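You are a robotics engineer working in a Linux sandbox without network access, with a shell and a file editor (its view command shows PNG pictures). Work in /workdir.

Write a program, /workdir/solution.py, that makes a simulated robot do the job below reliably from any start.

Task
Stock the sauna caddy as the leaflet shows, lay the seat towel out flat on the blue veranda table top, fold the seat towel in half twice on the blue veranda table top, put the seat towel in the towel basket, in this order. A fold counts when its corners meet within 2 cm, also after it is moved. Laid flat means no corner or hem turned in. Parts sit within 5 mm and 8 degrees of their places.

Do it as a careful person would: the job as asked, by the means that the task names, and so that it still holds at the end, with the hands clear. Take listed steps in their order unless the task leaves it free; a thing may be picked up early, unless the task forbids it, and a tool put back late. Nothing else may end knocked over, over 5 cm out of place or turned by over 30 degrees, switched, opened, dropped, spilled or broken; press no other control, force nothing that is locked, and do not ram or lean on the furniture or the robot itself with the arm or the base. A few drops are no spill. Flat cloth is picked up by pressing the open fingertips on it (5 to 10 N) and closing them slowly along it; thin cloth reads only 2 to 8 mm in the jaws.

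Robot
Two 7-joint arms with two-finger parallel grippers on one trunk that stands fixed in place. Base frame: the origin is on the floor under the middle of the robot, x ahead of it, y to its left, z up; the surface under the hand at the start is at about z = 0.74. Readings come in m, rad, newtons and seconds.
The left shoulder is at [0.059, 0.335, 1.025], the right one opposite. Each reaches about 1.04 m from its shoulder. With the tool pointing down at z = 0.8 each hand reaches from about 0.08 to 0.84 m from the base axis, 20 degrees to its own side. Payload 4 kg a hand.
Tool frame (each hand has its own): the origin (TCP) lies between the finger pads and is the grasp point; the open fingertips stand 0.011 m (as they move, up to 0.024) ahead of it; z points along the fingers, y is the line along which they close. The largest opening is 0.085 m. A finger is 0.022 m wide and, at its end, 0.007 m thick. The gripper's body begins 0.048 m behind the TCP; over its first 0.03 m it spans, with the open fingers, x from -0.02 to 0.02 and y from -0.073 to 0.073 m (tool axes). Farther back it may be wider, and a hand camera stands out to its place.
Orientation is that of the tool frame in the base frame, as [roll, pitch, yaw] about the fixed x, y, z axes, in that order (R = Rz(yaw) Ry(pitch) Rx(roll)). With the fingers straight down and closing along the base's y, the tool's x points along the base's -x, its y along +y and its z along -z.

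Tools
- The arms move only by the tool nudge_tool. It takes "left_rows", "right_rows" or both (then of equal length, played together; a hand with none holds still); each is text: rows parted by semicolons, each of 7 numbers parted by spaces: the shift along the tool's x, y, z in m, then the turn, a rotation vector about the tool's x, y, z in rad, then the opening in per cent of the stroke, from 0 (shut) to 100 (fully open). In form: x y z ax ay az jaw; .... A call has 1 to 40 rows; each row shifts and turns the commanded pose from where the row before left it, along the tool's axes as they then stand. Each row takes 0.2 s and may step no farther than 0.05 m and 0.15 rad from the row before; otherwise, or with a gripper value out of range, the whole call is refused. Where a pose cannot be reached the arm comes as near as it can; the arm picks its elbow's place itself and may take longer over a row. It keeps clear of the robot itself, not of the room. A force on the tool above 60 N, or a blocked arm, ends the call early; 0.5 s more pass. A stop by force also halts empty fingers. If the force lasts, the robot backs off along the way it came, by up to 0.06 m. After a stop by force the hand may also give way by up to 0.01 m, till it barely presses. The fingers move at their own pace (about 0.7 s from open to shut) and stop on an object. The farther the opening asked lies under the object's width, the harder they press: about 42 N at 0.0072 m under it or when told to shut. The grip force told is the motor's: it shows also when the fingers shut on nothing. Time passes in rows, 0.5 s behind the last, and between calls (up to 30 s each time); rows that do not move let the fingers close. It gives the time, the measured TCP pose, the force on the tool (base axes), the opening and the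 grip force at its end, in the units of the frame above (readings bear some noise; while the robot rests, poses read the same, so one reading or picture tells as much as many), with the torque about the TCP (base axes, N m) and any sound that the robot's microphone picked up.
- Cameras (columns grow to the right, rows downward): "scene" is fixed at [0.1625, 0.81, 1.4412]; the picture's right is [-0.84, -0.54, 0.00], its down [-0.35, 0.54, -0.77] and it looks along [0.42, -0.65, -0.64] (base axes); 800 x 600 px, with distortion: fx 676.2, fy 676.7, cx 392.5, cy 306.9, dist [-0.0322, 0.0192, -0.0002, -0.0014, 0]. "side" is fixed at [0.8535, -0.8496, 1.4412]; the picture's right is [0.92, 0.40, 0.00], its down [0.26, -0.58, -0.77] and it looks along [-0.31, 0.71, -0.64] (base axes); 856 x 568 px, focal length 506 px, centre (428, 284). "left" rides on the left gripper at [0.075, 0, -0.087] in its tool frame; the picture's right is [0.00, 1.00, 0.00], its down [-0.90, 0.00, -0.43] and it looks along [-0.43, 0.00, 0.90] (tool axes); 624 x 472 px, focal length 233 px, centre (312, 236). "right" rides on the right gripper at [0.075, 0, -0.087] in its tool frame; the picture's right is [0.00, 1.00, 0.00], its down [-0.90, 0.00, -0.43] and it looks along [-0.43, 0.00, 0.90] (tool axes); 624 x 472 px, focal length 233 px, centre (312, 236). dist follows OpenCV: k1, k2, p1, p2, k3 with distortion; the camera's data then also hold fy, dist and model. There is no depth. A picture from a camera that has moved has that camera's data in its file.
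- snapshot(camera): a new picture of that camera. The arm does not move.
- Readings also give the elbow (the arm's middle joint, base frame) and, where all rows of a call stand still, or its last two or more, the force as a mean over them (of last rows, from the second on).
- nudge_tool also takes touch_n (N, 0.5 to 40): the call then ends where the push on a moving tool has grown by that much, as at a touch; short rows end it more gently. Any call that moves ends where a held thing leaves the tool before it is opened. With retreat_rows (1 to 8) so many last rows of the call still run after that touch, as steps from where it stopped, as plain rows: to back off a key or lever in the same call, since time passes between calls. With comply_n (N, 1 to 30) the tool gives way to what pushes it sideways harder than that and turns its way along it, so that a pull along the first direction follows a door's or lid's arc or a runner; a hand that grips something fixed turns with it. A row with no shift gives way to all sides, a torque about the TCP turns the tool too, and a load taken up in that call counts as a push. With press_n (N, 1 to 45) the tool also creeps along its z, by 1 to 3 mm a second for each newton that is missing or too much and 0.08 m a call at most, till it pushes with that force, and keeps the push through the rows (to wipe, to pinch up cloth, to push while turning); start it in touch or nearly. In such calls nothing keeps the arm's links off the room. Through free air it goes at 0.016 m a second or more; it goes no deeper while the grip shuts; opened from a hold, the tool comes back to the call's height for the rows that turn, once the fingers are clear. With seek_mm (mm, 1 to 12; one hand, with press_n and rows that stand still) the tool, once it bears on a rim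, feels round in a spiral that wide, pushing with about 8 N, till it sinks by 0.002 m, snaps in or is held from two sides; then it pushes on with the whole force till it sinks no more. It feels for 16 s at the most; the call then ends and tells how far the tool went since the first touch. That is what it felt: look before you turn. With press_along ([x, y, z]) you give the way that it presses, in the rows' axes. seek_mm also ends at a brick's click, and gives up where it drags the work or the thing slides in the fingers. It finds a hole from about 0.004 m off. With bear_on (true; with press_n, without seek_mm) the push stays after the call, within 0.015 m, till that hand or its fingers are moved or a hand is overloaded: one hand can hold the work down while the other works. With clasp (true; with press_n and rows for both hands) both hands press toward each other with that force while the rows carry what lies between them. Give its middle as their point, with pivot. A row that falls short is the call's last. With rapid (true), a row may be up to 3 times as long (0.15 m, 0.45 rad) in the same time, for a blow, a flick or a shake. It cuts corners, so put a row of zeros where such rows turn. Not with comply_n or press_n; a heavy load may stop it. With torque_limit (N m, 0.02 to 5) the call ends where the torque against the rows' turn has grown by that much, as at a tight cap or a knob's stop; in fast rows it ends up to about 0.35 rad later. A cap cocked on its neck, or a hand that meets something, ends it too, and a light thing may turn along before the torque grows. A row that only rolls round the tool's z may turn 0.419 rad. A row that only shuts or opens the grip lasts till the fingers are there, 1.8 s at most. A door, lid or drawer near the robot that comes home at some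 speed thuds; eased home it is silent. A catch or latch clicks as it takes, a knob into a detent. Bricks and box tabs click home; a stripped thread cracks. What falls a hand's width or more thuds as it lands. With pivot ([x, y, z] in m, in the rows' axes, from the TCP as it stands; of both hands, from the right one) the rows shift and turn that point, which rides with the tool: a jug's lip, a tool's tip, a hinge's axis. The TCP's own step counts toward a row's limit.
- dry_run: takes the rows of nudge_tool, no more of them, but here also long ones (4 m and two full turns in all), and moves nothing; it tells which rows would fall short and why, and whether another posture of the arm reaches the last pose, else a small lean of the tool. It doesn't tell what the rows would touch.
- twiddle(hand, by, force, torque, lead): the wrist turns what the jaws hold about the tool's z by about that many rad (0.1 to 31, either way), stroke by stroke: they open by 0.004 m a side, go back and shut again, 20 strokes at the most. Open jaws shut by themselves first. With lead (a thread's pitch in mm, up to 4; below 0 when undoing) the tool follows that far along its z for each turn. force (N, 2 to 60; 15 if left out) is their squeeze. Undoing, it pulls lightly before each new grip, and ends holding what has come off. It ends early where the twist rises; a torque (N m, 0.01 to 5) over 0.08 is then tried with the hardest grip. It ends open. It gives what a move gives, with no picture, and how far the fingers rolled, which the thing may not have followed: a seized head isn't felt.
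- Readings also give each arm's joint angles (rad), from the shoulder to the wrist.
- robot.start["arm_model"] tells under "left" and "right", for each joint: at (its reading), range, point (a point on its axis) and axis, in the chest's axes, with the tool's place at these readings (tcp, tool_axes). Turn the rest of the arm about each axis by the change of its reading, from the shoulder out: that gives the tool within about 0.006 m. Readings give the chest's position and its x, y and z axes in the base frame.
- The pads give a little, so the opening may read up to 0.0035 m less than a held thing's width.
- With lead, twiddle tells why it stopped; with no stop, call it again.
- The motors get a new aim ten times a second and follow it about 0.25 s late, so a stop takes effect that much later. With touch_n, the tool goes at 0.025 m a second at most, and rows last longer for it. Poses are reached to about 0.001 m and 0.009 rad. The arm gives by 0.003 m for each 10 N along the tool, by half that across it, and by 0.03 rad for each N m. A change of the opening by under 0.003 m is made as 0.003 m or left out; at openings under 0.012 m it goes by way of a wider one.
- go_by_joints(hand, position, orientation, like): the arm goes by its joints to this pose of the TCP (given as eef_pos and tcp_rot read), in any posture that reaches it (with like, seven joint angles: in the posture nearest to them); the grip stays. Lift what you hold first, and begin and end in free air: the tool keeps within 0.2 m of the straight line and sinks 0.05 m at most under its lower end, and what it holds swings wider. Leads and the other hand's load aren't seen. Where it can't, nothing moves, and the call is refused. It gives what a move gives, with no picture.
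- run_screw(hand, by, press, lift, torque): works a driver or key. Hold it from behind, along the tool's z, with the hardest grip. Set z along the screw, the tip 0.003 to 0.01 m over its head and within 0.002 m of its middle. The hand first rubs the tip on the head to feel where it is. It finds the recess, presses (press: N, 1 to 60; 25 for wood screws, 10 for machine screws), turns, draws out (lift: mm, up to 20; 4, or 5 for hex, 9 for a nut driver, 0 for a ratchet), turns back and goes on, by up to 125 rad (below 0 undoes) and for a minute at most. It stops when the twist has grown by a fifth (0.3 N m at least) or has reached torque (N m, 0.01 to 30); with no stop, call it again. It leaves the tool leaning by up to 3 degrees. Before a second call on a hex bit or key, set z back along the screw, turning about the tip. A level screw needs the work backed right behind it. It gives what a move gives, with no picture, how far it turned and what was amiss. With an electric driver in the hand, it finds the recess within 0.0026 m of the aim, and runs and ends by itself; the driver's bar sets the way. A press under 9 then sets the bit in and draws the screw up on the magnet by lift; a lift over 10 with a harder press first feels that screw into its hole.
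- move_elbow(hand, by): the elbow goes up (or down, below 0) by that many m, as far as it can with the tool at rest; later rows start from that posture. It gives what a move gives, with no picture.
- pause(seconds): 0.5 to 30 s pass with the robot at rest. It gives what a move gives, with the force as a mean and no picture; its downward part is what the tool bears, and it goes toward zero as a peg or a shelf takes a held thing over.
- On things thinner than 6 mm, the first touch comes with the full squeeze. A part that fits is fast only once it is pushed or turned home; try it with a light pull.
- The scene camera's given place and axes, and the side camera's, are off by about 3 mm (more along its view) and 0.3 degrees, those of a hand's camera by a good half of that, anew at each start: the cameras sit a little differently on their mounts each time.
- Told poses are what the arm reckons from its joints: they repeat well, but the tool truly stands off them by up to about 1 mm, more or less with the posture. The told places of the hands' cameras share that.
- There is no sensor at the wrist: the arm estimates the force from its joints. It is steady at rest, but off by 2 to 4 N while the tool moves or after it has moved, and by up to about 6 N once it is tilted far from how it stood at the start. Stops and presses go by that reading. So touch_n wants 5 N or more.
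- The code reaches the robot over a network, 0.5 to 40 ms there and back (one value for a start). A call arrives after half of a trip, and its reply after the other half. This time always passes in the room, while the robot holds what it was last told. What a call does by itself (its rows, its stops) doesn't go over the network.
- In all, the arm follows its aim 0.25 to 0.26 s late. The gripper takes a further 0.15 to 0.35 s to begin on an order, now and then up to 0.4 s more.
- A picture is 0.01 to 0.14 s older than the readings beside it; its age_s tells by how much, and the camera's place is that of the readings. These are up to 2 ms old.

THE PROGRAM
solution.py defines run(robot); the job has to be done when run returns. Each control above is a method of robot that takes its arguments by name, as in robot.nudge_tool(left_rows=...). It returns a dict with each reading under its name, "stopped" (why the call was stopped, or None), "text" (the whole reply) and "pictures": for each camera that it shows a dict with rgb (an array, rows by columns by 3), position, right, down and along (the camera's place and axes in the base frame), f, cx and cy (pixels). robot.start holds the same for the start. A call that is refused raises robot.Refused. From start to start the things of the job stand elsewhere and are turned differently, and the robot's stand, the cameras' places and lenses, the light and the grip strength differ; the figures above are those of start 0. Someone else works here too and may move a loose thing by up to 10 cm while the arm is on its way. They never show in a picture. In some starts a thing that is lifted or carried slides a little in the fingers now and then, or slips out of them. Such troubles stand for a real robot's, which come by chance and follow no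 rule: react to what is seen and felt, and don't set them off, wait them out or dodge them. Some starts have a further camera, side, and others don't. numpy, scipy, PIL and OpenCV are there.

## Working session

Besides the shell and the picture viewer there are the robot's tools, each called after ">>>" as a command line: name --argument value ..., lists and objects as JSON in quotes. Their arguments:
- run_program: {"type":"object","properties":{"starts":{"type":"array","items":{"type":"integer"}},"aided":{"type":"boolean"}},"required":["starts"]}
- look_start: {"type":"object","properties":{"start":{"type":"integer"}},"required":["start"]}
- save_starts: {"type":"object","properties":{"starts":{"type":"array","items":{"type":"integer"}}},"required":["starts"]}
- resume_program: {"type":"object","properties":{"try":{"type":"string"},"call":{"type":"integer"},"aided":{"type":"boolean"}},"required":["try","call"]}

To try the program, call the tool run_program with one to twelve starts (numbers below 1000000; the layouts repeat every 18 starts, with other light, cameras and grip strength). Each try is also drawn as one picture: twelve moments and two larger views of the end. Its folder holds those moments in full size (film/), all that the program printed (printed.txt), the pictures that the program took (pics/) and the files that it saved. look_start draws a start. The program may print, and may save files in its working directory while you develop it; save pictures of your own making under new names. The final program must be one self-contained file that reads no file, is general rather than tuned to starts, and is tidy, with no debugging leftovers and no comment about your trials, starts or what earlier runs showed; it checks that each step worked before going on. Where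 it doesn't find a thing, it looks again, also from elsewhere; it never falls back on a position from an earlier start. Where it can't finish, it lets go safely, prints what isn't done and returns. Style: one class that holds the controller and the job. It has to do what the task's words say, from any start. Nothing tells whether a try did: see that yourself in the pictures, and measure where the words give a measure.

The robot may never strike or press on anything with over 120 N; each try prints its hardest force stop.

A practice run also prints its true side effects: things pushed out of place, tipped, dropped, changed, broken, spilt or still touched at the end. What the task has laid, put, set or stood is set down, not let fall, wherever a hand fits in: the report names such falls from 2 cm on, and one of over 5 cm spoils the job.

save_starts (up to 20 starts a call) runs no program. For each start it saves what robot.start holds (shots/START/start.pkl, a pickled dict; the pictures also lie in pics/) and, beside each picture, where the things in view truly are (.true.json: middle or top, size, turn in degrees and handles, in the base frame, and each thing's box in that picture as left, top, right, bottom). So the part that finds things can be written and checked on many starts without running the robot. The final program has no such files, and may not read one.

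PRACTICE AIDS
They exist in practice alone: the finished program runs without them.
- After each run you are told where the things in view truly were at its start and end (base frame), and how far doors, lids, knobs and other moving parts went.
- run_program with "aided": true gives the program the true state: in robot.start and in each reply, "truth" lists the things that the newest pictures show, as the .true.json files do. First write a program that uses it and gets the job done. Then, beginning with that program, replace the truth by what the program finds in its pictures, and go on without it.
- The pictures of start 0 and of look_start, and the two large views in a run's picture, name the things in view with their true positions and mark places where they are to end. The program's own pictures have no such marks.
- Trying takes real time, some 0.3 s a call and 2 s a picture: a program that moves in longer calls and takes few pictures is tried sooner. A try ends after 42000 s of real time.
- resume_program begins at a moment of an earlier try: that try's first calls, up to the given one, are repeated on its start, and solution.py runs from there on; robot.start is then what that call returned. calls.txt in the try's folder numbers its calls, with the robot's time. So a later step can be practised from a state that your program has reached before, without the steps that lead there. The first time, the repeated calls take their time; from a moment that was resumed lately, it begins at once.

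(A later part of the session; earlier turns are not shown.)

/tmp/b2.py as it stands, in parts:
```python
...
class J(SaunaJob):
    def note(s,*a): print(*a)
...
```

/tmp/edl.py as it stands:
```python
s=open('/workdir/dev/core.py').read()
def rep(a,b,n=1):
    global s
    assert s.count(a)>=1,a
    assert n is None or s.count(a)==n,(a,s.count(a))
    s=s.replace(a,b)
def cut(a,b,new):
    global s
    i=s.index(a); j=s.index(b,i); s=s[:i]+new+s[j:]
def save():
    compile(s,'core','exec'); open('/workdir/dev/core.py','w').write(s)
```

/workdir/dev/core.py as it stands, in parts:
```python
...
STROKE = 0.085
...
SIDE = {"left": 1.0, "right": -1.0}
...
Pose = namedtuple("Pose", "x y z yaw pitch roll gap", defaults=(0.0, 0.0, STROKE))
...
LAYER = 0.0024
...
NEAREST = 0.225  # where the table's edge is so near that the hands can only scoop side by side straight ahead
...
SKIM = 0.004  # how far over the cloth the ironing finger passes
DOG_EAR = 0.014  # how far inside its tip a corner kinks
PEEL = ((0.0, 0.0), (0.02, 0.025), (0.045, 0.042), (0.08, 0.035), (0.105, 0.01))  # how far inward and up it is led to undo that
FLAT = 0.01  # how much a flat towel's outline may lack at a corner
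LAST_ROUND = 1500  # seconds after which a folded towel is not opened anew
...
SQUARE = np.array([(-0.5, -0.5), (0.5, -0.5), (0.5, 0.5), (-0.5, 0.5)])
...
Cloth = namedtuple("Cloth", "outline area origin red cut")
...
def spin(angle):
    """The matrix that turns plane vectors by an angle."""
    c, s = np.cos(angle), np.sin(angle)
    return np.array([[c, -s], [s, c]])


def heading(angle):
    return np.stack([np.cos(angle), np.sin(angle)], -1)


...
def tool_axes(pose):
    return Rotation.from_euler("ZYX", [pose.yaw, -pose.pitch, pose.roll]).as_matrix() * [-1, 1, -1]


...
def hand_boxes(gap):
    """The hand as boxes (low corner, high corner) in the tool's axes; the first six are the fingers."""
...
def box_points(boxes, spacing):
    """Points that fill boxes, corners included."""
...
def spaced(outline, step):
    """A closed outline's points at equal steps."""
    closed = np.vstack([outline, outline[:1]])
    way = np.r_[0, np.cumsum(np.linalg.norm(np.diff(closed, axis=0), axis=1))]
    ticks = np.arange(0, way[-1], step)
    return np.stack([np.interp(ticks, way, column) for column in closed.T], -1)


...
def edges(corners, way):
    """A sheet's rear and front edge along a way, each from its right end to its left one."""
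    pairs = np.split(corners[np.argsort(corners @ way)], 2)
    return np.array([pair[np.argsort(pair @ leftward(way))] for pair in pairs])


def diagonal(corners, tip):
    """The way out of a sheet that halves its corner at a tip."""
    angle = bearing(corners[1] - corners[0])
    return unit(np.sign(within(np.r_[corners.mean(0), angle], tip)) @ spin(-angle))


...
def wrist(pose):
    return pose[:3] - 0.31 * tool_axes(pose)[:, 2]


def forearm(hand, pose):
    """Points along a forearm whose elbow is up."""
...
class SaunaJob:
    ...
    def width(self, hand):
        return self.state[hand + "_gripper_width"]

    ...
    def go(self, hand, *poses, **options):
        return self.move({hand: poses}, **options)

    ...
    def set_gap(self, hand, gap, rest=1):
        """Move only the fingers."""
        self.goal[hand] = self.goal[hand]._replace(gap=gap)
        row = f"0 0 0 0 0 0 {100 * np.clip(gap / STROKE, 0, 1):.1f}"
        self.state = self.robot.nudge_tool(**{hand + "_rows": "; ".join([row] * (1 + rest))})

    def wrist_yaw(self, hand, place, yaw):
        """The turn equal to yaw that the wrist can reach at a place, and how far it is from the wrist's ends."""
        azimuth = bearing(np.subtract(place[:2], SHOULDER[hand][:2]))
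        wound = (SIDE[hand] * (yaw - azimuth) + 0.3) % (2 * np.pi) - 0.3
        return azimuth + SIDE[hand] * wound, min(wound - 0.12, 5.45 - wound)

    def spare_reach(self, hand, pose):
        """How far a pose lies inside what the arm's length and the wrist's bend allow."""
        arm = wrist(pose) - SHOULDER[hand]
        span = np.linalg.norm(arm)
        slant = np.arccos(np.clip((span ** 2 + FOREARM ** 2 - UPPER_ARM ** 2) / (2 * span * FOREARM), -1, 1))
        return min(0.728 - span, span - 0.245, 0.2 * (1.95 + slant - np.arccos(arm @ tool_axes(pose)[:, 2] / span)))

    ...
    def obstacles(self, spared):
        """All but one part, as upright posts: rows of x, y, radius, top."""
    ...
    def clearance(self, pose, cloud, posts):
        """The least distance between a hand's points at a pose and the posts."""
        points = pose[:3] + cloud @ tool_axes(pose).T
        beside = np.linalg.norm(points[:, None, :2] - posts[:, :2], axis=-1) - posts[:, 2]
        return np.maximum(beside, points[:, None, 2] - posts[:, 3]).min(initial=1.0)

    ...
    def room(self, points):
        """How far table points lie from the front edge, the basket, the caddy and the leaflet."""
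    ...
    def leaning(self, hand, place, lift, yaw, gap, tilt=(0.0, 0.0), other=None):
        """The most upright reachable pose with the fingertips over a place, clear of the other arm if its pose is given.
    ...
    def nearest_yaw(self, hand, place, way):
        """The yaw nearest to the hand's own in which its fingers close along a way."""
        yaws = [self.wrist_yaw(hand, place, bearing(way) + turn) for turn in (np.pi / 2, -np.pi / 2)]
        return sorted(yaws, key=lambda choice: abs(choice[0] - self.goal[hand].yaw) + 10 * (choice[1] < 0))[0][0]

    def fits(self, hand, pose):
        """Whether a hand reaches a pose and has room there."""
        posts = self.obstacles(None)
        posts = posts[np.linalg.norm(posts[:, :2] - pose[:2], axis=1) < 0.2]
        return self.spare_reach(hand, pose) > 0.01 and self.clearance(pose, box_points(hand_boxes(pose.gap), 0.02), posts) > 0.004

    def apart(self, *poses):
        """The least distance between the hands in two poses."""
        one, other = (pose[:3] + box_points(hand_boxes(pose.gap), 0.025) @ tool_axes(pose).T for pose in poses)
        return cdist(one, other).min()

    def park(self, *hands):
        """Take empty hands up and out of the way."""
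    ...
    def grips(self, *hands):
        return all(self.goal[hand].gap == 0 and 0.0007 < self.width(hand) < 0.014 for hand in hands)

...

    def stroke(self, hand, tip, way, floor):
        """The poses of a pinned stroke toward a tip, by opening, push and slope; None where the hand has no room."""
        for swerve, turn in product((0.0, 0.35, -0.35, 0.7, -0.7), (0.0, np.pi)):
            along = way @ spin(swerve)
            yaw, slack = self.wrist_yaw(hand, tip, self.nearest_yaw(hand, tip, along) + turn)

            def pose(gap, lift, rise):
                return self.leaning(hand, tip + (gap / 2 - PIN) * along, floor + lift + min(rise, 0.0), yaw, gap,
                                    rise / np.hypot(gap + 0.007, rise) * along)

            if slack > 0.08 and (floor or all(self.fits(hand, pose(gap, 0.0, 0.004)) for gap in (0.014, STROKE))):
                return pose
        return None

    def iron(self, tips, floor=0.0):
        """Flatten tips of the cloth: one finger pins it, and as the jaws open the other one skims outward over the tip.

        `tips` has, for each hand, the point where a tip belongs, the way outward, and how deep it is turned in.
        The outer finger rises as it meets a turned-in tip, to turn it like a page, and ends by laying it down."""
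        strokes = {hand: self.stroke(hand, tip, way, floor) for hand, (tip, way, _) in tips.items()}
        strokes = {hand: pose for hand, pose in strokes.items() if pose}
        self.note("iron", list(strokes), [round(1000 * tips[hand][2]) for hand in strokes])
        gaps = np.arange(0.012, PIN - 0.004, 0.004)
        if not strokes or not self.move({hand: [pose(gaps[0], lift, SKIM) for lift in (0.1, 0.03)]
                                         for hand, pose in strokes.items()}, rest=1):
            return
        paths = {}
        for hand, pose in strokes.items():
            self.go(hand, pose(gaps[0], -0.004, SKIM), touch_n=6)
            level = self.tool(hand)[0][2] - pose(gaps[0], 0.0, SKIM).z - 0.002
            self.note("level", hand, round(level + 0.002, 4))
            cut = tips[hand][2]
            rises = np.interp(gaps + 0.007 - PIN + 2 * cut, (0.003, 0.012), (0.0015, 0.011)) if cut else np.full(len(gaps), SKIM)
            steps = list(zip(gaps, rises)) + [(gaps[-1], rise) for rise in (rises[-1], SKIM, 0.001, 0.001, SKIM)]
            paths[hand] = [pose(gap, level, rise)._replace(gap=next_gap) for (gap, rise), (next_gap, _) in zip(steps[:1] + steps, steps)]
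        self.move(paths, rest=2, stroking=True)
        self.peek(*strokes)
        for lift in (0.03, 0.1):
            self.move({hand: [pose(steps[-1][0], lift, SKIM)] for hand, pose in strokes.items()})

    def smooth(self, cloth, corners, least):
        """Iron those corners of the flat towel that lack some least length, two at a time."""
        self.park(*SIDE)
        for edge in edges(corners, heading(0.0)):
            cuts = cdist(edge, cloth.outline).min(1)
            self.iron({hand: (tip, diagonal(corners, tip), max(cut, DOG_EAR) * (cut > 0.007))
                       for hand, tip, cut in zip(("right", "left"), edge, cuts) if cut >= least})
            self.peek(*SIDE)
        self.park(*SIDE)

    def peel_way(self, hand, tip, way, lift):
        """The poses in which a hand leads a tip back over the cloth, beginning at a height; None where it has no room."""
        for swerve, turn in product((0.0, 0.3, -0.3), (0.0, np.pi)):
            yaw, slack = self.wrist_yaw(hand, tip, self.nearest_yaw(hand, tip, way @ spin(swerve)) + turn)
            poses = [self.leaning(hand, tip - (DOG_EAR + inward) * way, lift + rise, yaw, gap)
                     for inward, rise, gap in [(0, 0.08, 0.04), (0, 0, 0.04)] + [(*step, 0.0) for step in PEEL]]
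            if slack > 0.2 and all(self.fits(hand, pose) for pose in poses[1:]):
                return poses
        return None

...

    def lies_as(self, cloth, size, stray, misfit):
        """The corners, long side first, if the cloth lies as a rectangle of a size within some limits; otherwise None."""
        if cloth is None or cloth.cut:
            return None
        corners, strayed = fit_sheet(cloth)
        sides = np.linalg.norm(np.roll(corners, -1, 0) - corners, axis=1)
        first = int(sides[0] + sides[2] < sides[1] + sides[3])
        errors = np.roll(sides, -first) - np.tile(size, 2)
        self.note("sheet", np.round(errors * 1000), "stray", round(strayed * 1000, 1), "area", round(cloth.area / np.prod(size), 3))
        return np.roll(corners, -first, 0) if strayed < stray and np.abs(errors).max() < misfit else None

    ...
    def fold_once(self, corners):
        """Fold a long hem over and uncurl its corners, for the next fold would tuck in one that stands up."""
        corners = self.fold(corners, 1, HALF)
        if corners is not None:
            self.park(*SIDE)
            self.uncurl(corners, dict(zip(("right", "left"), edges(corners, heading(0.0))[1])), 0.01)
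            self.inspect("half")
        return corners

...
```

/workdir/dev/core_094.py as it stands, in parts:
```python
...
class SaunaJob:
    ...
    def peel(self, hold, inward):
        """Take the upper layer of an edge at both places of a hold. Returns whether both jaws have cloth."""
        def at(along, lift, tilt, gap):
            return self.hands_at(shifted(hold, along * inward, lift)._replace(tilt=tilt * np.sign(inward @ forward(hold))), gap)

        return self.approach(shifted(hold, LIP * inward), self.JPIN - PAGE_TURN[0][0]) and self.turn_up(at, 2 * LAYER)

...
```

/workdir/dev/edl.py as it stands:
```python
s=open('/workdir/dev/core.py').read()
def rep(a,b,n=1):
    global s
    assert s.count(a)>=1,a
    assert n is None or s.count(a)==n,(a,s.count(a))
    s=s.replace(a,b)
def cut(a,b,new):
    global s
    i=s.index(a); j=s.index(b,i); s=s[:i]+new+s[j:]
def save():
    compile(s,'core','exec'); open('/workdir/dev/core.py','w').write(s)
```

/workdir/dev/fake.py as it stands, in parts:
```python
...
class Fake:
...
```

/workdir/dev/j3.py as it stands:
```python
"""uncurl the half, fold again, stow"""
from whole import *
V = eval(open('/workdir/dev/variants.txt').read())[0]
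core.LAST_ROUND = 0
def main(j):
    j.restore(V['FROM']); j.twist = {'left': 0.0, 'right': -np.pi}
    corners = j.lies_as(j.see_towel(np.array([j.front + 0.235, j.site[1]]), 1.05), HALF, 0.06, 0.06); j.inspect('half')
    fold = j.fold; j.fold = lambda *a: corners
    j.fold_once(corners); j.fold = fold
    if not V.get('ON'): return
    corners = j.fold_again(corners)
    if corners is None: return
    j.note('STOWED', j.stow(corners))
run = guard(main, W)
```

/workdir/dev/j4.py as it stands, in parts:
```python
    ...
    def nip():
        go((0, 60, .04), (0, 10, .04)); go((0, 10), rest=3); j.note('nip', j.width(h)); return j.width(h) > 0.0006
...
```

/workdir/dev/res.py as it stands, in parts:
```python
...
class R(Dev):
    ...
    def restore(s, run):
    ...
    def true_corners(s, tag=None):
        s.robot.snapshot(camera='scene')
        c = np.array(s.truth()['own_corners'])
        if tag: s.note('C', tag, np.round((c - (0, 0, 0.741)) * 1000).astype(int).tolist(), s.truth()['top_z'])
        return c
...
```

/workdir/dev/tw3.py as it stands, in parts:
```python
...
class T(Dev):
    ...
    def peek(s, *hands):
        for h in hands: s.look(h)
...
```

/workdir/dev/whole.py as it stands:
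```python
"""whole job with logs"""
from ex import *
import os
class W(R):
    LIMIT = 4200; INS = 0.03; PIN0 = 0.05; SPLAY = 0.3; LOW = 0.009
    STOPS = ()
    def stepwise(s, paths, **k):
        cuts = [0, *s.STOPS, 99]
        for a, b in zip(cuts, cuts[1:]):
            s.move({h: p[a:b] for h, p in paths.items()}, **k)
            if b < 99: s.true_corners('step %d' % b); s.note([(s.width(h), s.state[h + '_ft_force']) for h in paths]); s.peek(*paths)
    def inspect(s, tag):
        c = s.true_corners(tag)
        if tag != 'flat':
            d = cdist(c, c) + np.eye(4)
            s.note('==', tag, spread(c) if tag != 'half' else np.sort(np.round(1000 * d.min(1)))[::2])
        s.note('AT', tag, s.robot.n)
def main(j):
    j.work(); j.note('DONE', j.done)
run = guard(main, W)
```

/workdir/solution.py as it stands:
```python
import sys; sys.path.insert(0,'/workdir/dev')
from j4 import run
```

```bash
cd /workdir/dev; cat > e_.py <<'EOF'
from edl import *
cut('''PEEL = ((0.0, 0.0)''', '''FLAT = 0.01 ''', '''# The ways of the fingertips that take a standing tip, bend it back and lay it down: how far inward, how much higher,
# how far they lean inward, and the opening.
NIP = ((0.0, 0.06, 0.0, 0.04), (0.0, 0.0, 0.0, 0.04), (0.0, 0.0, 0.0, 0.0))
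PEEL = ((0.016, 0.023, -0.2, 0.0), (0.045, 0.042, 0.0, 0.0), (0.08, 0.035, 0.3, 0.0), (0.1, 0.001, 0.7, 0.0))
UNPEEL = ((-0.003, 0.0, -0.5, 0.0), (-0.003, 0.0, -0.5, 0.022), (-0.024, -0.007, -0.5, 0.022), (-0.024, 0.015, -0.5, 0.022))
''')
cut('''    def peel_way(self''', '''    def lies_as(self''', '''    def peel_ways(self, hand, tip, way, lift):
        """The poses in which a hand takes a tip at a height, bends it back and lays it down; None where it has no room."""
        for share, swerve, turn in product((1.0, 0.7, 0.4), (0.0, 0.3, -0.3), (0.0, np.pi)):
            along = way @ spin(swerve)
            yaw, slack = self.wrist_yaw(hand, tip, self.nearest_yaw(hand, tip, along) + turn)
            ways = [[self.leaning(hand, tip - DOG_EAR * way - inward * along, lift + rise, yaw, gap, -min(lean, share * lean) * along)
                     for inward, rise, lean, gap in steps] for steps in (NIP, PEEL, UNPEEL)]
            if slack > 0.3 and all(self.fits(hand, pose) for poses in ways for pose in poses):
                return ways
        return None

    def uncurl(self, corners, tips, layers):
        """Shut the jaws just over each hand's tip of so many layers. One that stands up between them is bent till it will lie flat."""
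        plans = {hand: self.peel_ways(hand, tip, diagonal(corners, tip), 0.007 + layers * LAYER) for hand, tip in tips.items()}
        nips = {hand: plan[0] for hand, plan in plans.items() if plan}
        self.note("uncurl", list(nips))
        if not nips or not self.move({hand: nip[:2] for hand, nip in nips.items()}, rest=1):
            return
        self.move({hand: nip[2:] for hand, nip in nips.items()}, rest=3)
        self.note("nipped", [self.width(hand) for hand in nips])
        self.true_corners("nipped")
        for hand in filter(self.grips, nips):
            _, peel, (back, opened, *sweep) = plans[hand]
            self.go(hand, *peel, pace=0.015, rest=15, stroking=True)
            self.go(hand, *peel[::-1], back, pace=0.015, stroking=True)
            self.go(hand, opened, rest=3)
            self.go(hand, *sweep, pace=0.006, stroking=True)
            nips[hand] = [nips[hand][0], sweep[-1]]
        self.move({hand: nip[1:2] for hand, nip in nips.items()}, rest=2)
        self.move({hand: nip[:1] for hand, nip in nips.items()})
        self.true_corners("uncurled")

''')
rep('''edges(corners, heading(0.0))[1])), 0.01)''', '''edges(corners, heading(0.0))[1])), 2)''')
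cut('''    def smooth(self, cloth, corners, least):''', '''    def peel_ways(self''', '')
rep('''    def lies_as(self''', '''    def smooth(self, cloth, corners, least):
        """Iron and uncurl those corners of the flat towel that lack some least length, two at a time."""
        self.park(*SIDE)
        for edge in edges(corners, heading(0.0)):
            cuts = dict(zip(("right", "left"), cdist(edge, cloth.outline).min(1)))
            tips = {hand: tip for hand, tip in zip(cuts, edge) if cuts[hand] >= least}
            self.iron({hand: (tip, diagonal(corners, tip), max(cuts[hand], DOG_EAR) * (cuts[hand] > 0.007)) for hand, tip in tips.items()})
            self.uncurl(corners, tips, 1)
        self.park(*SIDE)

    def lies_as(self''')
rep('''    def stroke(self, hand, tip, way, floor):''', '''    def stroke(self, hand, tip, way):''')
rep('''along, floor + lift + min(rise, 0.0), yaw''', '''along, lift + min(rise, 0.0), yaw''')
rep('''(floor or all(self.fits(hand, pose(gap, 0.0, 0.004)) for gap in (0.014, STROKE)))''', '''all(self.fits(hand, pose(gap, 0.0, SKIM)) for gap in (0.014, STROKE))''')
rep('''    def iron(self, tips, floor=0.0):''', '''    def iron(self, tips):''')
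rep('''self.stroke(hand, tip, way, floor)''', '''self.stroke(hand, tip, way)''')
save()
EOF
python3 e_.py; cat > fu.py <<'EOF'
"""fake run of smoothing and uncurling"""
from fake import *
from whole import W
import core, time
os.chdir('/tmp')
for run in sys.argv[1:]:
    j=W(Fake()); j.restore(run); j.true_corners=lambda *a:0; j.peek=lambda *a:0; j.grips=lambda *h:True
    mv=j.move; L=[]; N=[]; j.note=lambda *a: a[0] in ('iron','uncurl') and N.append(a[0][0]+''.join(h[0] for h in a[1]))
    def move(paths,**k):
        g=dict(j.goal); r=mv(paths,**k)
        for leg in zip(*paths.values()):
            n=dict(g,**dict(zip(paths,leg)))
            for t in (.33,.66,1) if max(np.abs(np.subtract(n[h],g[h])).max() for h in SIDE)>.1 else (1,):
                P=[Pose(*(np.array(g[h])*(1-t)+t*np.array(n[h]))) for h in SIDE]
                L.append((j.apart(*P),min(cdist([wrist(P[0])],forearm('right',P[1])).min(),cdist([wrist(P[1])],forearm('left',P[0])).min()),min(j.spare_reach(h,p) for h,p in zip(SIDE,P)),-max(np.linalg.norm(tool_axes(p)[:2,2]) for p in P),min(j.clearance(p,box_points(hand_boxes(p.gap),.025),O) for p in P), -max(abs(n[h].yaw-g[h].yaw) for h in SIDE if max(g[h].z,n[h].z)<.9) if any(max(g[h].z,n[h].z)<.9 for h in SIDE) else 0))
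            g=n
        return r
    O=j.obstacles(None); j.move=move; c=j.site+SQUARE*(0.33,0.43); out=[]
    j.smooth(Cloth(spaced(j.site+SQUARE*(0.31,0.41),.002),0,0,0,0),c,.006); out+=[np.round(1000*np.min(L,0)).astype(int)]; L.clear()
    play = 0.06 + max(0.0, 0.5 * (j.front - NEAREST)); c=np.array([j.front+.2375,np.clip(j.site[1],-play,play)])+SQUARE*(.165,.43)
    j.uncurl(c, dict(zip(("right", "left"), edges(c, heading(0.0))[1])), 2); j.park(*SIDE); out+=[np.round(1000*np.min(L,0)).astype(int)]
    print(run,round(j.front,3),N,*out)
EOF
(python3 fu.py ../dev/x154 ../dev/x144 152_start141 152_start142 152_start132 & python3 fu.py 150_start109 141_start95 152_start128 152_start143 152_start129; wait);  echo "[dict(FROM='../dev/x154', ON=True)]" > variants.txt; python3 -c "import j3" && cd .. && printf "import sys; sys.path.insert(0,'/workdir/dev')\nfrom j3 import run\n" > solution.py
```

```text
150_start109 0.325 ['irl', 'url', 'irl', 'url', 'url'] [   98   194    12  -680     9 -1571] [ 117  194   51 -700   12    0]
141_start95 0.325 ['irl', 'url', 'irl', 'url', 'url'] [   98   194    14  -673    21 -1571] [ 117  194   54 -700   30    0]
152_start128 0.226 ['irl', 'url', 'irl', 'url', 'url'] [   98   194    12  -700    17 -1571] [ 117  194   85 -700   42    0]
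152_start143 0.274 ['irl', 'url', 'irl', 'url', 'ul'] [   98   194    17  -700    32 -1571] [ 427  540   85 -700   77    0]
152_start129 0.277 ['irl', 'url', 'irl', 'url', 'url'] [   98   194    16  -700    32 -1571] [ 117  194   85 -700    8    0]
../dev/x154 0.274 ['irl', 'url', 'irl', 'url', 'url'] [   98   194    13  -700    20 -1571] [ 117  194   85 -700   12    0]
../dev/x144 0.376 ['irl', 'url', 'irl', 'url', 'url'] [   98   194    15  -700    18 -1571] [ 117  194   12 -692   42    0]
152_start141 0.376 ['irl', 'url', 'irl', 'url', 'url'] [   98   194    14  -700    14 -1571] [ 117  194   12 -692   31    0]
152_start142 0.229 ['irl', 'url', 'irl', 'url', 'url'] [   98   194    15  -700    13 -1571] [ 117  194   85 -700   34    0]
152_start132 0.223 ['irl', 'url', 'irl', 'url', 'url'] [   98   194    12  -700    16 -1571] [ 117  194   85 -700   40    0]
```

```bash
cd /workdir/dev; sed -i 's/^NIP = ((0.0, 0.06, 0.0, 0.04)/NIP = ((0.0, 0.09, 0.0, 0.04)/' core.py; grep -n "^NIP" core.py; cat ../solution.py
```

```text
89:NIP = ((0.0, 0.09, 0.0, 0.04), (0.0, 0.0, 0.0, 0.04), (0.0, 0.0, 0.0, 0.0))
import sys; sys.path.insert(0,'/workdir/dev')
from j3 import run
```

>>> resume_program --try "162_start154" --call 298 --aided true

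```text
start 154: the program ran to its end; ended at 789 s after 108 calls; force stops 0; side effects: none; picture: runs/168_start154/film.png
truly, at the start (base frame, m): sauna caddy middle [0.498, 0.561, 0.751], turned -101.0 degrees; brown scent bottle middle [0.639, 0.393, 0.785], turned -139.0 degrees; green scent bottle middle [0.591, 0.295, 0.785], turned -108.0 degrees; grey scent bottle middle [0.402, 0.164, 0.785], turned -139.0 degrees; foot balm pot middle [0.525, 0.304, 0.766], turned 79.0 degrees; round yellow soap middle [0.324, 0.155, 0.758], turned 179.0 degrees; round bath brush middle [0.399, 0.316, 0.773], turned -123.0 degrees; berry cordial can middle [0.546, 0.378, 0.786], turned -71.0 degrees; berry cordial can middle [0.608, 0.161, 0.786], turned -18.0 degrees; seat towel middle [0.465, 0.053, 0.761], its own corners [[0.469, 0.169, 0.741], [0.53, 0.02, 0.741], [0.432, -0.065, 0.741], [0.41, 0.116, 0.743]], 24% lying open; blue veranda table top top [0.62, 0.1, 0.74], turned -90.0 degrees; towel basket top [0.557, -0.292, 0.745], turned -90.0 degrees; towel basket middle [0.557, -0.292, 0.76], turned -90.0 degrees; sauna caddy leaflet middle [0.821, 0.381, 0.873], turned -93.0 degrees
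truly, at the end (base frame, m): sauna caddy middle [0.498, 0.561, 0.751], turned -101.0 degrees; brown scent bottle middle [0.547, 0.586, 0.793], turned -124.0 degrees; green scent bottle middle [0.534, 0.517, 0.793], turned -122.0 degrees; grey scent bottle middle [0.473, 0.602, 0.793], turned -139.0 degrees; foot balm pot middle [0.458, 0.533, 0.774], turned 78.0 degrees; round yellow soap middle [0.396, 0.617, 0.766], turned 180.0 degrees; round bath brush middle [0.383, 0.548, 0.781], turned -105.0 degrees; berry cordial can middle [0.61, 0.502, 0.794], turned -71.0 degrees; berry cordial can middle [0.624, 0.571, 0.794], turned -17.0 degrees; seat towel middle [0.561, -0.294, 0.749], its own corners [[0.464, -0.375, 0.761], [0.457, -0.376, 0.746], [0.458, -0.376, 0.751], [0.478, -0.362, 0.751]], 26% lying open; blue veranda table top top [0.62, 0.1, 0.74], turned -90.0 degrees; towel basket top [0.557, -0.292, 0.745], turned -90.0 degrees; towel basket middle [0.557, -0.292, 0.76], turned -90.0 degrees
```

```bash
cd /workdir; tail -n +8 runs/168_start154/log.txt | cut -c1-200 | grep -v "T round\|AT \|level"
```

```text
[3 v0 t600 r2] C half [[595, 308, 0], [600, -125, 0], [601, -122, 8], [588, 303, 15]] 0.756
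[3 v0 t600 r2] == half [ 9. 17.]
[4 v0 t602 r4] uncurl ['right', 'left']
[6 v0 t608 r11] nipped [0.0, 0.0012]
[7 v0 t608 r12] C nipped [[595, 308, 0], [600, -125, 0], [601, -122, 8], [585, 300, 16]] 0.757
[14 v0 t624 r62] C uncurled [[599, 310, 0], [599, -124, 0], [601, -121, 8], [592, 308, 18]] 0.759
[15 v0 t624 r62] C half [[599, 310, 0], [599, -124, 0], [601, -121, 8], [592, 308, 18]] 0.759
[15 v0 t624 r62] == half [ 9. 19.]
[15 v0 t624 r62] STEP turn 0.0
[26 v1 t654 r123] sheet [5. 2. 5. 2.] stray 3.4 area 1.037
[27 v1 t654 r123] C half [[282, 86, 0], [714, 83, 0], [712, 84, 8], [285, 79, 18]] 0.759
[27 v1 t654 r123] == half [ 8. 20.]
[27 v1 t654 r123] STEP fold 2
[27 v1 t654 r123] seen [[283.0, -79.0], [713.0, -82.0], [714.0, 83.0], [284.0, 86.0]]
[35 v1 t675 r157] C pulled [[259, 86, 0], [693, 84, 0], [691, 86, 8], [262, 76, 20]] 0.761
[38 v3 t681 r182] scooped [0.0024, 0.0024] None
[39 v3 t681 r183] C scooped [[284, 85, 36], [692, 84, 0], [690, 86, 8], [291, 72, 23]] 0.778
[41 v5 t681 r184] aim [[259.0, -79.0], [689.0, -79.0], [689.0, 86.0], [259.0, 86.0]] [0.292  0.0036 0.02   1.5708 0.123  0.39   0.     0.    ]
[44 v7 t686 r212] raw [-2. -3.]
[45 v7 t686 r214] C over [[607, 91, 113], [693, 84, 0], [690, 86, 8], [608, 75, 100]] 0.857
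[45 v7 t686 r214] slip [[4.0, -3.0], [3.0, -3.0]] spare [-1.3 -1.3] free [185. 185.]
[46 v7 t688 r226] lean 1.0 [0.0028, 0.0024] [ 0.6644  0.0008  0.0138  1.5647  0.1292 -0.55    0.3    -0.    ]
[47 v7 t688 r227] C down [[670, 87, 29], [695, 83, 0], [691, 85, 10], [666, 71, 19]] 0.777
[52 v9 t691 r242] C let right [[670, 90, 28], [695, 88, 0], [692, 89, 12], [666, 74, 18]] 0.777
[55 v9 t694 r250] C let left [[688, 88, 18], [697, 88, 0], [695, 89, 4], [684, 75, 5]] 0.759
[62 v12 t707 r258] C quarter [[688, 88, 18], [697, 88, 0], [695, 89, 4], [684, 75, 5]] 0.759
[62 v12 t707 r258] == quarter 20
[62 v12 t707 r258] sheet [5. 4. 2. 6.] stray 3.6 area 1.061
[62 v12 t707 r258] STEP stow
[65 v13 t712 r261] basket now [ 1. -1. 14.] 0.88
[73 v14 t732 r299] C moved [[327, -81, 18], [319, -83, 0], [321, -84, 3], [331, -70, 4]] 0.759
[73 v14 t732 r299] == moved 19
[73 v14 t732 r299] sheet [2. 6. 6. 5.] stray 3.6 area 1.069
[73 v14 t732 r299] mismatch 0.21874999999999803
[73 v14 t732 r299] seen [[319.0, -84.0], [534.0, -81.0], [532.0, 84.0], [317.0, 81.0]]
[81 v14 t752 r324] C pulled [[267, -84, 14], [258, -83, -1], [260, -85, 1], [270, -71, 3]] 0.757
[84 v16 t759 r349] scooped [0.004, 0.004] None
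[85 v16 t759 r350] C scooped [[271, -82, 32], [270, -83, 26], [270, -83, 30], [277, -69, 16]] 0.773
[89 v18 t766 r394] C hung [[674, -370, 268], [672, -371, 264], [673, -371, 267], [673, -356, 252]] 1.015
[93 v20 t771 r438] C down [[479, -373, 37], [479, -374, 32], [478, -375, 35], [484, -360, 21]] 0.778
[98 v22 t774 r459] C let left [[480, -373, 37], [479, -374, 32], [479, -374, 35], [484, -360, 21]] 0.778
[101 v22 t776 r473] C let right [[464, -375, 20], [457, -376, 5], [458, -376, 10], [478, -362, 10]] 0.762
[108 v25 t789 r485] C stowed [[464, -375, 20], [457, -376, 5], [458, -376, 10], [478, -362, 10]] 0.762
[108 v25 t789 r485] == stowed 25
[108 v25 t789 r485] sheet [0. 7. 5. 4.] stray 4.0 area 1.058
[108 v25 t789 r485] mismatch 0.24461689934867165
[108 v25 t789 r485] inside [[-103.0, -86.0], [119.0, 92.0]]
[108 v25 t789 r485] STOWED True
```

```bash
cd /workdir; cp dev/solution_162.py solution.py; cat > dev/hz2.py <<'EOF'
import sys,re,glob,numpy as np
rows=[]
for f in sorted(glob.glob('/workdir/runs/1[1-6][0-9]_start*/log.txt')):
    if 'start58' in f and '113' not in f: continue
    R=None
    for l in open(f):
        m=re.search(r'C ([a-z ]+) (\[\[.*\]\])',l)
        if m and m[1]=='half': half=np.array(eval(m[2]))
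        if 'STEP fold 2' in l: R=dict(f=f.split('/')[3].replace('_start','s'),half=half); rows.append(R); pre=''
        if 'STEP stow' in l: pre='s'
        if 'STEP fold 1' in l: R=None
        if m and R is not None: R.setdefault(pre+m[1],np.array(eval(m[2])))
out=[]
for R in rows:
    if 'scooped' not in R or 'quarter' not in R: continue
    h=R['half']; n=np.argsort(h[:,0])[:2]; l4,l3=n[np.argsort(h[n,2])]; fa=np.argsort(h[:,0])[2:]; l1,l2=fa[np.argsort(h[fa,2])]
    d=lambda k,a=l3,b=l4: '%3d %3d %3d'%tuple(R[k][a]-R[k][b]) if k in R else ' '*11
    sp=lambda k: '%3d'%np.linalg.norm(R[k][:,None]-R[k],axis=-1).max() if k in R else '   '
    out.append((l3%2,'%-8s'%R['f']+' L3=%d z4 %2d'%(l3,h[l4,2])+' |'+d('half')+' |'+d('scooped')+' |'+d('quarter')+' |'+d('sstowed')+' | 4-1 q'+d('quarter',l4,l1)+' s'+d('sstowed',l4,l1)+' |'+sp('quarter')+sp('sstowed')))
for o in sorted(out): print(o[1])
EOF
python3 dev/hz2.py
```

```text
127s75   L3=0 z4  0 |  9 -10   0 |  2  -5 -13 |-14 -13  -2 | 12  10   1 | 4-1 q -3 -22   6 s 18  14   3 | 42125
127s80   L3=0 z4  0 | -5  11   1 |  0   8   9 | 11   7   3 |-13   0   0 | 4-1 q -2 -14   0 s  3  12   2 | 14 15
127s81   L3=0 z4  0 | -3   4   1 |  0   2   9 |  9  -1  -1 | -4   0  -1 | 4-1 q -6 -12   8 s  5  12   6 | 16 14
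127s88   L3=0 z4  0 | -5   1   2 | -2   4   9 | 23   2  -7 | 17  -2  -9 | 4-1 q 12  -9  18 s-29  11   5 | 42 34
141s105  L3=0 z4  1 | -3  -3   1 | -3   1  10 |  0  -8  14 |-13  14  -1 | 4-1 q-26   6  26 s -1 -17  13 | 47 21
141s90   L3=0 z4  2 | -4   1   2 | -1  -1   5 | 10  -3  -6 | -7   0  -2 | 4-1 q  0   5   7 s  7  -7  10 | 16 14
141s95   L3=2 z4  0 |  0  -4   1 |  0  -5   5 |  6  -6   5 | -6   4   2 | 4-1 q -8   7   9 s  9  -6  13 | 14 16
141s98   L3=2 z4 10 | -5   0   2 |  0  -1   5 |  6   1   1 | -6   2  -1 | 4-1 q-13   4   7 s 11 -12   6 | 15 17
150s101  L3=0 z4  0 |  1   7   0 |  0  11   0 |  2   8   2 | -4  -4  -2 | 4-1 q -8 -13   9 s 10  10   7 | 17 15
150s101  L3=0 z4  0 |  6  -1   2 |  2   1  -1 |  1   1  -4 | -4   0  -1 | 4-1 q -4  -9  20 s 12   6  17 | 22 21
150s101  L3=0 z4  0 | -2  -4   7 |  4  -4  -6 | 22   5  -7 |-19  10 -14 | 4-1 q-11  13  28 s -8 -25  17 | 36 31
150s105  L3=0 z4  4 |-10  -4   4 | -4   0   9 | 24  -7  -2 |            | 4-1 q-28  22  10 s            | 36   
150s109  L3=2 z4  0 |  0  -4   4 | -1  -5   5 | 12  -7 -10 |-22   0 -12 | 4-1 q  3  -7  12 s 12   9  15 | 20 25
150s114  L3=2 z4  0 | -1   7   1 |  0  12   2 |  3  10  -3 | -3 -11  -4 | 4-1 q -2 -15  10 s  4  14  13 | 18 20
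150s121  L3=2 z4  0 | -3  -7   7 |  0  -7   2 |  3  -4 -11 | -4   1 -11 | 4-1 q  0  -8  14 s  4  11  13 | 16 17
150s4    L3=0 z4  5 |  1   1   1 |  5   5  -9 | 43   1 -12 |            | 4-1 q-44  -7  40 s            | 60   
150s92   L3=0 z4  1 | -6  -9  17 |  2  -7  -6 |  3  -6  -9 |            | 4-1 q -8 -14  10 s            | 20   
150s99   L3=2 z4  0 |  0   0   5 |  1   0  -1 |  3   2  -9 | -4  -3  -8 | 4-1 q  3  -4  15 s  2   4  14 | 15 14
152s128  L3=0 z4  0 | -7  -4   1 | -1  -7   9 | 11  -5  -2 |-10   6   0 | 4-1 q -4   9   6 s  9  -8   3 | 12 12
152s133  L3=0 z4  5 | -3   2   2 | -1   1   6 |  7   2  -3 |-11   0  -3 | 4-1 q-10   1   4 s 20  -3   5 | 10 20
152s141  L3=0 z4  0 | -4   2   7 | -3  -3  11 | 17  -2  -4 |-14   5  -6 | 4-1 q-11   9   7 s 12  -9   7 | 17 19
152s142  L3=0 z4  0 | -3   0   3 |  0   0   3 |  9  -2   1 |            | 4-1 q -7   3   2 s            |  9   
161s142  L3=0 z4  0 | -2  -2   8 |  0  -3   6 | 10  -1  -1 | -9   0  -2 | 4-1 q  0  -1   4 s  3   0   5 | 16 10
127s72   L3=3 z4  0 |  1   1   4 | -2  -7  14 | 22  -3   2 |  8  15  -6 | 4-1 q 10  12   6 s-18 -14   6 | 34 23
127s73   L3=1 z4  0 |  3   3   1 |  1   2   3 |  2   2   2 | -3   0  -1 | 4-1 q  1  -7  16 s-13   6   8 | 18 21
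127s77   L3=3 z4  0 | -6 -28   5 | -1 -38  -9 |  2 -36  10 |  1  39  14 | 4-1 q  4  21   4 s -3 -16   4 | 37 41
127s78   L3=3 z4  5 |  2  -3   1 |  1  -5   0 |  3   0  -2 | -3   1  -1 | 4-1 q -4   7   4 s  9  -6   3 |  9 12
127s84   L3=1 z4  0 | 29 -22  10 |  3 -24 -17 |-12 -31   5 |            | 4-1 q-17  26   0 s            | 49   
127s84   L3=3 z4  0 |  0 -10  11 |  1 -12   0 |  2  -4  -6 | -2   4  -3 | 4-1 q -7   4  11 s 23  -8  -2 | 13 24
127s87   L3=3 z4  1 |  0   0   2 | -2  -3  14 | 18  -7  -9 | -7  -1  -5 | 4-1 q  1  14  13 s 12  -6   6 | 22 29
141s106  L3=3 z4  5 |  3  -3   9 | -2  -4   7 | 10  -5  -9 | -7  -2 -10 | 4-1 q -3   3   9 s  0   4  10 | 14 12
141s107  L3=3 z4  0 |  4  -2  12 |  1   1   1 |  6  -2  -2 | -3   0  -4 | 4-1 q  5   9   1 s  4 -11   2 | 13 16
141s92   L3=3 z4  3 |  3  -4   2 |  1  -6   2 |  5  -6  -1 | -3   2  -2 | 4-1 q  2 -16   6 s -4  22   6 | 23 25
141s93   L3=3 z4  0 |  1  -6  11 |  2  -5  -1 |  2  -4  -8 |-31  12  -3 | 4-1 q -3   9   8 s 20 -14   3 | 12 33
141s93   L3=3 z4  2 |  1  -8  12 |  5 -10 -10 | -3 -10 -13 |            | 4-1 q -3   6  16 s            | 17   
150s0    L3=1 z4  7 | -5  -5   3 | -3  -6   7 | 25  -8  -4 | -8   2  -7 | 4-1 q-19   9   4 s -1  -8  10 | 26 14
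150s0    L3=3 z4  0 | -6  -7   3 | -1  -9   6 |  9  -6  -4 |-31 -11   1 | 4-1 q -5  -3   7 s 40   8  10 | 11 90
150s105  L3=3 z4  0 |  1  -2  11 |  2  -4  -1 |  4  -3  -2 | -3   2  -5 | 4-1 q -2  -4   7 s  3   9   8 |  8 12
150s109  L3=3 z4  0 |  2  -2   2 |  0  -2   0 |  1  -1  -1 | -1  -1  -1 | 4-1 q  5  -3   4 s  0   5   3 |  7  5
150s109  L3=3 z4 11 |  6  10   1 |  1  10  -5 |-19  13  12 | 15  -5   6 | 4-1 q 14  -5  -1 s -8   2   1 | 25 16
150s114  L3=1 z4  1 | 14 -12   1 |  6 -22 -12 | -8 -21   1 |  2  14  -4 | 4-1 q  0  -4   7 s  1   8  15 | 27 24
150s114  L3=3 z4  4 | -2   7   3 |  3   5 -12 |-13   2   0 | 12  -2   1 | 4-1 q  7   0   5 s -9   4   4 | 13 12
150s92   L3=1 z4  0 |  1  -4   2 | -2  -7  10 |  8  -2  -1 | -5   2  -2 | 4-1 q  2  -7   5 s  0  12   6 | 14 15
150s99   L3=3 z4  1 |  6  -3   3 |  3  -3  -3 | -1  -5  -2 |  2   1  -6 | 4-1 q 13   0   5 s  3   6   8 | 13 10
152s126  L3=3 z4  0 | -4   0   7 |  0  -2   3 | 13  -4   0 |-15   1  -3 | 4-1 q-14   7   2 s 20  -1   6 | 16 20
152s129  L3=3 z4  0 |  6  -7  18 |  3 -11  -3 |  0  -8  -6 | -1   4  -5 | 4-1 q -1   4   9 s  7  -2   9 | 10 12
152s130  L3=3 z4  0 | 17  12  16 |  4  11  -8 | -2   7  -3 |-27   0   5 | 4-1 q  1 -10   8 s 14   1   9 | 14 34
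152s132  L3=3 z4  0 | 13   4   8 |  3   5  -6 | -4   4  -2 |  3  -3  -2 | 4-1 q  4  -4   9 s -6   3  14 | 10 15
152s138  L3=3 z4  0 |  8   4  10 |  1   3  -3 | -3   2  -5 |  1   1  -7 | 4-1 q  5   5   5 s -4  -6   5 | 10 17
152s140  L3=3 z4  5 |  3   4   0 |  1   5  -8 |-13   5   1 |  0   0   1 | 4-1 q -2   6   4 s  6  -3   8 | 19 11
152s143  L3=3 z4  0 | -2  -4   2 |  0  -6   3 |  7  -3  -3 | -6   1  -3 | 4-1 q-10   4   6 s 10   0   6 | 13 11
164s154  L3=3 z4  0 |  5  -8  15 |  8 -11 -14 | -3 -14  -9 |            | 4-1 q -6   4  14 s            | 16   
165s154  L3=3 z4  0 |  5  -8  15 |  9 -11 -15 | -6 -16 -17 | 15  15  -9 | 4-1 q-10   5  20 s 10  -5  13 | 24 27
168s154  L3=3 z4  0 |  3  -7  18 |  7 -13 -13 | -4 -13 -13 | 14  13 -10 | 4-1 q -9   0  18 s  7   1  15 | 20 25
```

```bash
cd /workdir/dev; cp core.py core_168.py; cat > e_.py <<'EOF'
from edl import *
cut('''# The ways of the fingertips that take a standing tip''', '''FLAT = 0.01 ''', '''# The ways of the fingertips that feel for a standing tip, and that bend it back and lay it down: millimetres inward,
# over the table and of opening, how far they lean inward, and how many rows they stay.
NIP = ((0, 40, 40, 0, 2), (0, 13.5, 40, 0, 3), (0, 13.5, 0, 0, 4))
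PEEL = ((0, 13.5, 24, 0, 5), (0, 9, 24, 0, 2), (0, 9, 0, 0, 6), (20, 35, 0, 0, 1), (45, 52, 0, 0, 1), (80, 45, 0, 0.3, 1),
        (100, 12, 0, 0.7, 18), (80, 45, 0, 0.3, 1), (45, 52, 0, 0, 1), (15, 33, 0, -0.2, 1), (-3, 10, 0, -0.5, 3),
        (-3, 10, 22, -0.5, 5), (-10, 8, 22, -0.5, 1), (-17, 6, 22, -0.5, 1), (-24, 3, 22, -0.5, 4), (-24, 25, 22, -0.5, 2))
''')
cut('''    def peel_ways(self''', '''    def smooth(self''', '''    def peel_ways(self, hand, tip, way):
        """The poses in which a hand comes over a tip, feels for it, and bends it back; None where it has no room."""
        for share, swerve, turn in product((1.0, 0.7, 0.4), (0.0, 0.3, -0.3), (0.0, np.pi)):
            along = way @ spin(swerve)
            yaw, slack = self.wrist_yaw(hand, tip, self.nearest_yaw(hand, tip, along) + turn)

            def poses(inward, lift, gap, lean, rows):
                return rows * [self.leaning(hand, tip - DOG_EAR * way - inward / 1000 * along, lift / 1000, yaw, gap / 1000,
                                            -min(lean, share * lean) * along)]

            nip, peel = ([pose for step in steps for pose in poses(*step)] for steps in (NIP, PEEL))
            if slack > 0.3 and all(self.fits(hand, pose) for pose in set(nip + peel)):
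                return poses(0, 100, 40, 0, 1), nip, peel
        return None

    def uncurl(self, hand, tip, way):
        """Shut the jaws just over a tip of the halved towel; if it stands up between them, bend it the other way."""
        ways = self.peel_ways(hand, tip, way)
        if ways is None:
            return
        over, nip, peel = ways
        for _ in range(3):
            if not (self.go(hand, *over, *nip) and self.grips(hand)):
                break
            self.true_corners("nipped " + hand)
            self.go(hand, *peel, pace=0.015, stroking=True)
            self.true_corners("uncurled")
            self.peek(hand)
        self.set_gap(hand, 0.024, rest=2)
        self.go(hand, *over)

''')
cut('''    def smooth(self''', '''    def lies_as(self''', '''    def smooth(self, cloth, corners, least):
        """Iron those corners of the flat towel that lack some least length, two at a time."""
        self.park(*SIDE)
        for edge in edges(corners, heading(0.0)):
            cuts = cdist(edge, cloth.outline).min(1)
            self.iron({hand: (tip, diagonal(corners, tip), max(cut, DOG_EAR) * (cut > 0.007))
                       for hand, tip, cut in zip(("right", "left"), edge, cuts) if cut >= least})
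            self.peek(*SIDE)
        self.park(*SIDE)

''')
rep('''            self.uncurl(corners, dict(zip(("right", "left"), edges(corners, heading(0.0))[1])), 2)
''', '''            for hand, tip in zip(("right", "left"), edges(corners, heading(0.0))[1]):
                self.uncurl(hand, tip, diagonal(corners, tip))
''')
save()
EOF
python3 e_.py; sed -i 's/j.uncurl(c, dict(zip(("right", "left"), edges(c, heading(0.0))\[1\])), 2)/[j.uncurl(h,t,diagonal(c,t)) for h,t in zip(("right", "left"), edges(c, heading(0.0))[1])]/' fu.py; sed -n '/    def set_gap/,/^$/p' core.py; sed -i "s/    if not V.get('ON'): return/    if j.true_corners()[:, 2].max() > 0.755: return/" j3.py; (python3 fu.py ../dev/x154 ../dev/x144 152_start142 & python3 fu.py 150_start109 152_start143 152_start129; wait); python3 -c "import j3" && cd .. && printf "import sys; sys.path.insert(0,'/workdir/dev')\nfrom j3 import run\n" > solution.py
```

```text
    def set_gap(self, hand, gap, rest=1):
        """Move only the fingers."""
        self.goal[hand] = self.goal[hand]._replace(gap=gap)
        row = f"0 0 0 0 0 0 {100 * np.clip(gap / STROKE, 0, 1):.1f}"
        self.state = self.robot.nudge_tool(**{hand + "_rows": "; ".join([row] * (1 + rest))})

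150_start109 0.325 ['irl', 'irl'] [   98   239    50  -206    14 -1571] [ 194  340   51 -700   10    0]
152_start143 0.274 ['irl', 'irl'] [   98   239    59  -206    46 -1571] [ 427  540   85 -700   77    0]
152_start129 0.277 ['irl', 'irl'] [   98   239    65  -206    38 -1571] [ 194  340   85 -700    8    0]
../dev/x154 0.274 ['irl', 'irl'] [   98   239    61  -206    22 -1571] [ 194  340   85 -700    9    0]
../dev/x144 0.376 ['irl', 'irl'] [   98   239    24  -206    20 -1571] [ 194  340   12 -692   41    0]
152_start142 0.229 ['irl', 'irl'] [   98   239    46  -206    20 -1571] [ 194  340   85 -700   34    0]
```

>>> resume_program --try "162_start154" --call 298 --aided true

```text
start 154: the program ran to its end; ended at 805 s after 111 calls; force stops 0; side effects: none; picture: runs/169_start154/film.png
truly, at the start (base frame, m): sauna caddy middle [0.498, 0.561, 0.751], turned -101.0 degrees; brown scent bottle middle [0.639, 0.393, 0.785], turned -139.0 degrees; green scent bottle middle [0.591, 0.295, 0.785], turned -108.0 degrees; grey scent bottle middle [0.402, 0.164, 0.785], turned -139.0 degrees; foot balm pot middle [0.525, 0.304, 0.766], turned 79.0 degrees; round yellow soap middle [0.324, 0.155, 0.758], turned 179.0 degrees; round bath brush middle [0.399, 0.316, 0.773], turned -123.0 degrees; berry cordial can middle [0.546, 0.378, 0.786], turned -71.0 degrees; berry cordial can middle [0.608, 0.161, 0.786], turned -18.0 degrees; seat towel middle [0.465, 0.053, 0.761], its own corners [[0.469, 0.169, 0.741], [0.53, 0.02, 0.741], [0.432, -0.065, 0.741], [0.41, 0.116, 0.743]], 24% lying open; blue veranda table top top [0.62, 0.1, 0.74], turned -90.0 degrees; towel basket top [0.557, -0.292, 0.745], turned -90.0 degrees; towel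 basket middle [0.557, -0.292, 0.76], turned -90.0 degrees; sauna caddy leaflet middle [0.821, 0.381, 0.873], turned -93.0 degrees
truly, at the end (base frame, m): sauna caddy middle [0.498, 0.561, 0.751], turned -101.0 degrees; brown scent bottle middle [0.547, 0.586, 0.793], turned -124.0 degrees; green scent bottle middle [0.534, 0.517, 0.793], turned -122.0 degrees; grey scent bottle middle [0.473, 0.602, 0.793], turned -139.0 degrees; foot balm pot middle [0.458, 0.533, 0.774], turned 78.0 degrees; round yellow soap middle [0.396, 0.617, 0.766], turned 180.0 degrees; round bath brush middle [0.383, 0.548, 0.781], turned -105.0 degrees; berry cordial can middle [0.61, 0.502, 0.794], turned -71.0 degrees; berry cordial can middle [0.624, 0.571, 0.794], turned -17.0 degrees; seat towel middle [0.562, -0.293, 0.749], its own corners [[0.463, -0.374, 0.761], [0.454, -0.368, 0.746], [0.455, -0.369, 0.752], [0.462, -0.374, 0.75]], 27% lying open; blue veranda table top top [0.62, 0.1, 0.74], turned -90.0 degrees; towel basket top [0.557, -0.292, 0.745], turned -90.0 degrees; towel basket middle [0.557, -0.292, 0.76], turned -90.0 degrees
```

```bash
cd /workdir; cp dev/solution_162.py solution.py; tail -n +8 runs/169_start154/log.txt | cut -c1-200 | grep -v "T round\|AT \|level\|sheet\|seen"
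```

```text
[3 v0 t600 r2] C half [[595, 308, 0], [600, -125, 0], [601, -122, 8], [588, 303, 15]] 0.756
[3 v0 t600 r2] == half [ 9. 17.]
[9 v0 t618 r15] C nipped left [[595, 308, 0], [600, -125, 0], [601, -122, 8], [586, 301, 16]] 0.757
[12 v0 t634 r54] C uncurled [[598, 310, 0], [600, -125, 0], [601, -122, 8], [596, 310, 9]] 0.75
[17 v1 t640 r60] C half [[598, 310, 0], [600, -125, 0], [601, -122, 8], [596, 310, 9]] 0.75
[17 v1 t640 r60] == half [9. 9.]
[18 v1 t640 r61] STEP turn 0.0
[30 v2 t671 r100] C half [[283, 86, 0], [716, 81, 0], [713, 83, 8], [284, 85, 9]] 0.75
[30 v2 t671 r100] == half [9. 9.]
[30 v2 t671 r100] STEP fold 2
[38 v2 t693 r125] C pulled [[259, 86, 0], [696, 83, 0], [693, 84, 8], [259, 83, 12]] 0.753
[41 v4 t699 r146] scooped [0.0024, 0.0024] None
[42 v4 t699 r147] C scooped [[284, 83, 33], [693, 84, 0], [690, 85, 8], [285, 82, 34]] 0.775
[44 v6 t699 r148] aim [[259.0, -77.0], [689.0, -77.0], [689.0, 88.0], [259.0, 88.0]] [0.292  0.0051 0.02   1.5708 0.123  0.39   0.     0.    ]
[47 v8 t704 r173] raw [4. 2.]
[48 v8 t704 r174] C over [[608, 89, 107], [693, 84, 0], [690, 85, 8], [609, 88, 107]] 0.85
[48 v8 t704 r174] slip [[4.0, -5.0], [3.0, -5.0]] spare [4.5 4.5] free [185. 185.]
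[49 v8 t706 r186] lean 1.0 [0.0024, 0.0024] [ 0.6703  0.0003  0.0138  1.5647  0.1292 -0.55    0.3     0.    ]
[50 v8 t706 r187] C down [[674, 85, 27], [693, 84, 0], [690, 85, 8], [675, 84, 27]] 0.776
[55 v10 t709 r202] C let right [[675, 88, 27], [693, 84, 0], [690, 85, 9], [675, 86, 27]] 0.777
[58 v10 t712 r211] C let left [[686, 90, 8], [693, 84, 0], [691, 85, 4], [687, 89, 4]] 0.757
[65 v13 t725 r221] C quarter [[686, 90, 8], [693, 84, 0], [691, 85, 4], [687, 89, 4]] 0.757
[65 v13 t725 r221] == quarter 12
[65 v13 t725 r221] STEP stow
[68 v14 t729 r224] basket now [ 1.  1. 14.] 0.88
[76 v15 t749 r272] C moved [[323, -86, 8], [316, -80, 0], [318, -81, 3], [322, -85, 3]] 0.756
[76 v15 t749 r272] == moved 12
[76 v15 t749 r272] mismatch 0.5302706372414573
[84 v15 t768 r299] C pulled [[264, -86, 10], [257, -80, -2], [259, -81, 4], [264, -86, 5]] 0.755
[87 v17 t775 r325] scooped [0.004, 0.004] None
[88 v17 t775 r326] C scooped [[270, -83, 33], [269, -78, 29], [269, -78, 33], [270, -83, 32]] 0.774
[92 v19 t782 r362] C hung [[674, -370, 269], [671, -364, 266], [672, -365, 269], [673, -370, 267]] 1.015
[96 v21 t787 r389] C down [[480, -372, 38], [478, -366, 34], [478, -367, 38], [479, -372, 36]] 0.779
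[101 v23 t790 r404] C let left [[479, -372, 38], [478, -367, 34], [478, -367, 37], [479, -372, 36]] 0.779
[104 v23 t792 r414] C let right [[463, -374, 20], [454, -368, 5], [455, -369, 11], [462, -374, 9]] 0.763
[111 v26 t805 r426] C stowed [[463, -374, 20], [454, -368, 5], [455, -369, 11], [462, -374, 9]] 0.763
[111 v26 t805 r426] == stowed 18
[111 v26 t805 r426] mismatch 0.456671981574899
[111 v26 t805 r426] inside [[-100.0, -86.0], [121.0, 90.0]]
[111 v26 t805 r426] STOWED True
```

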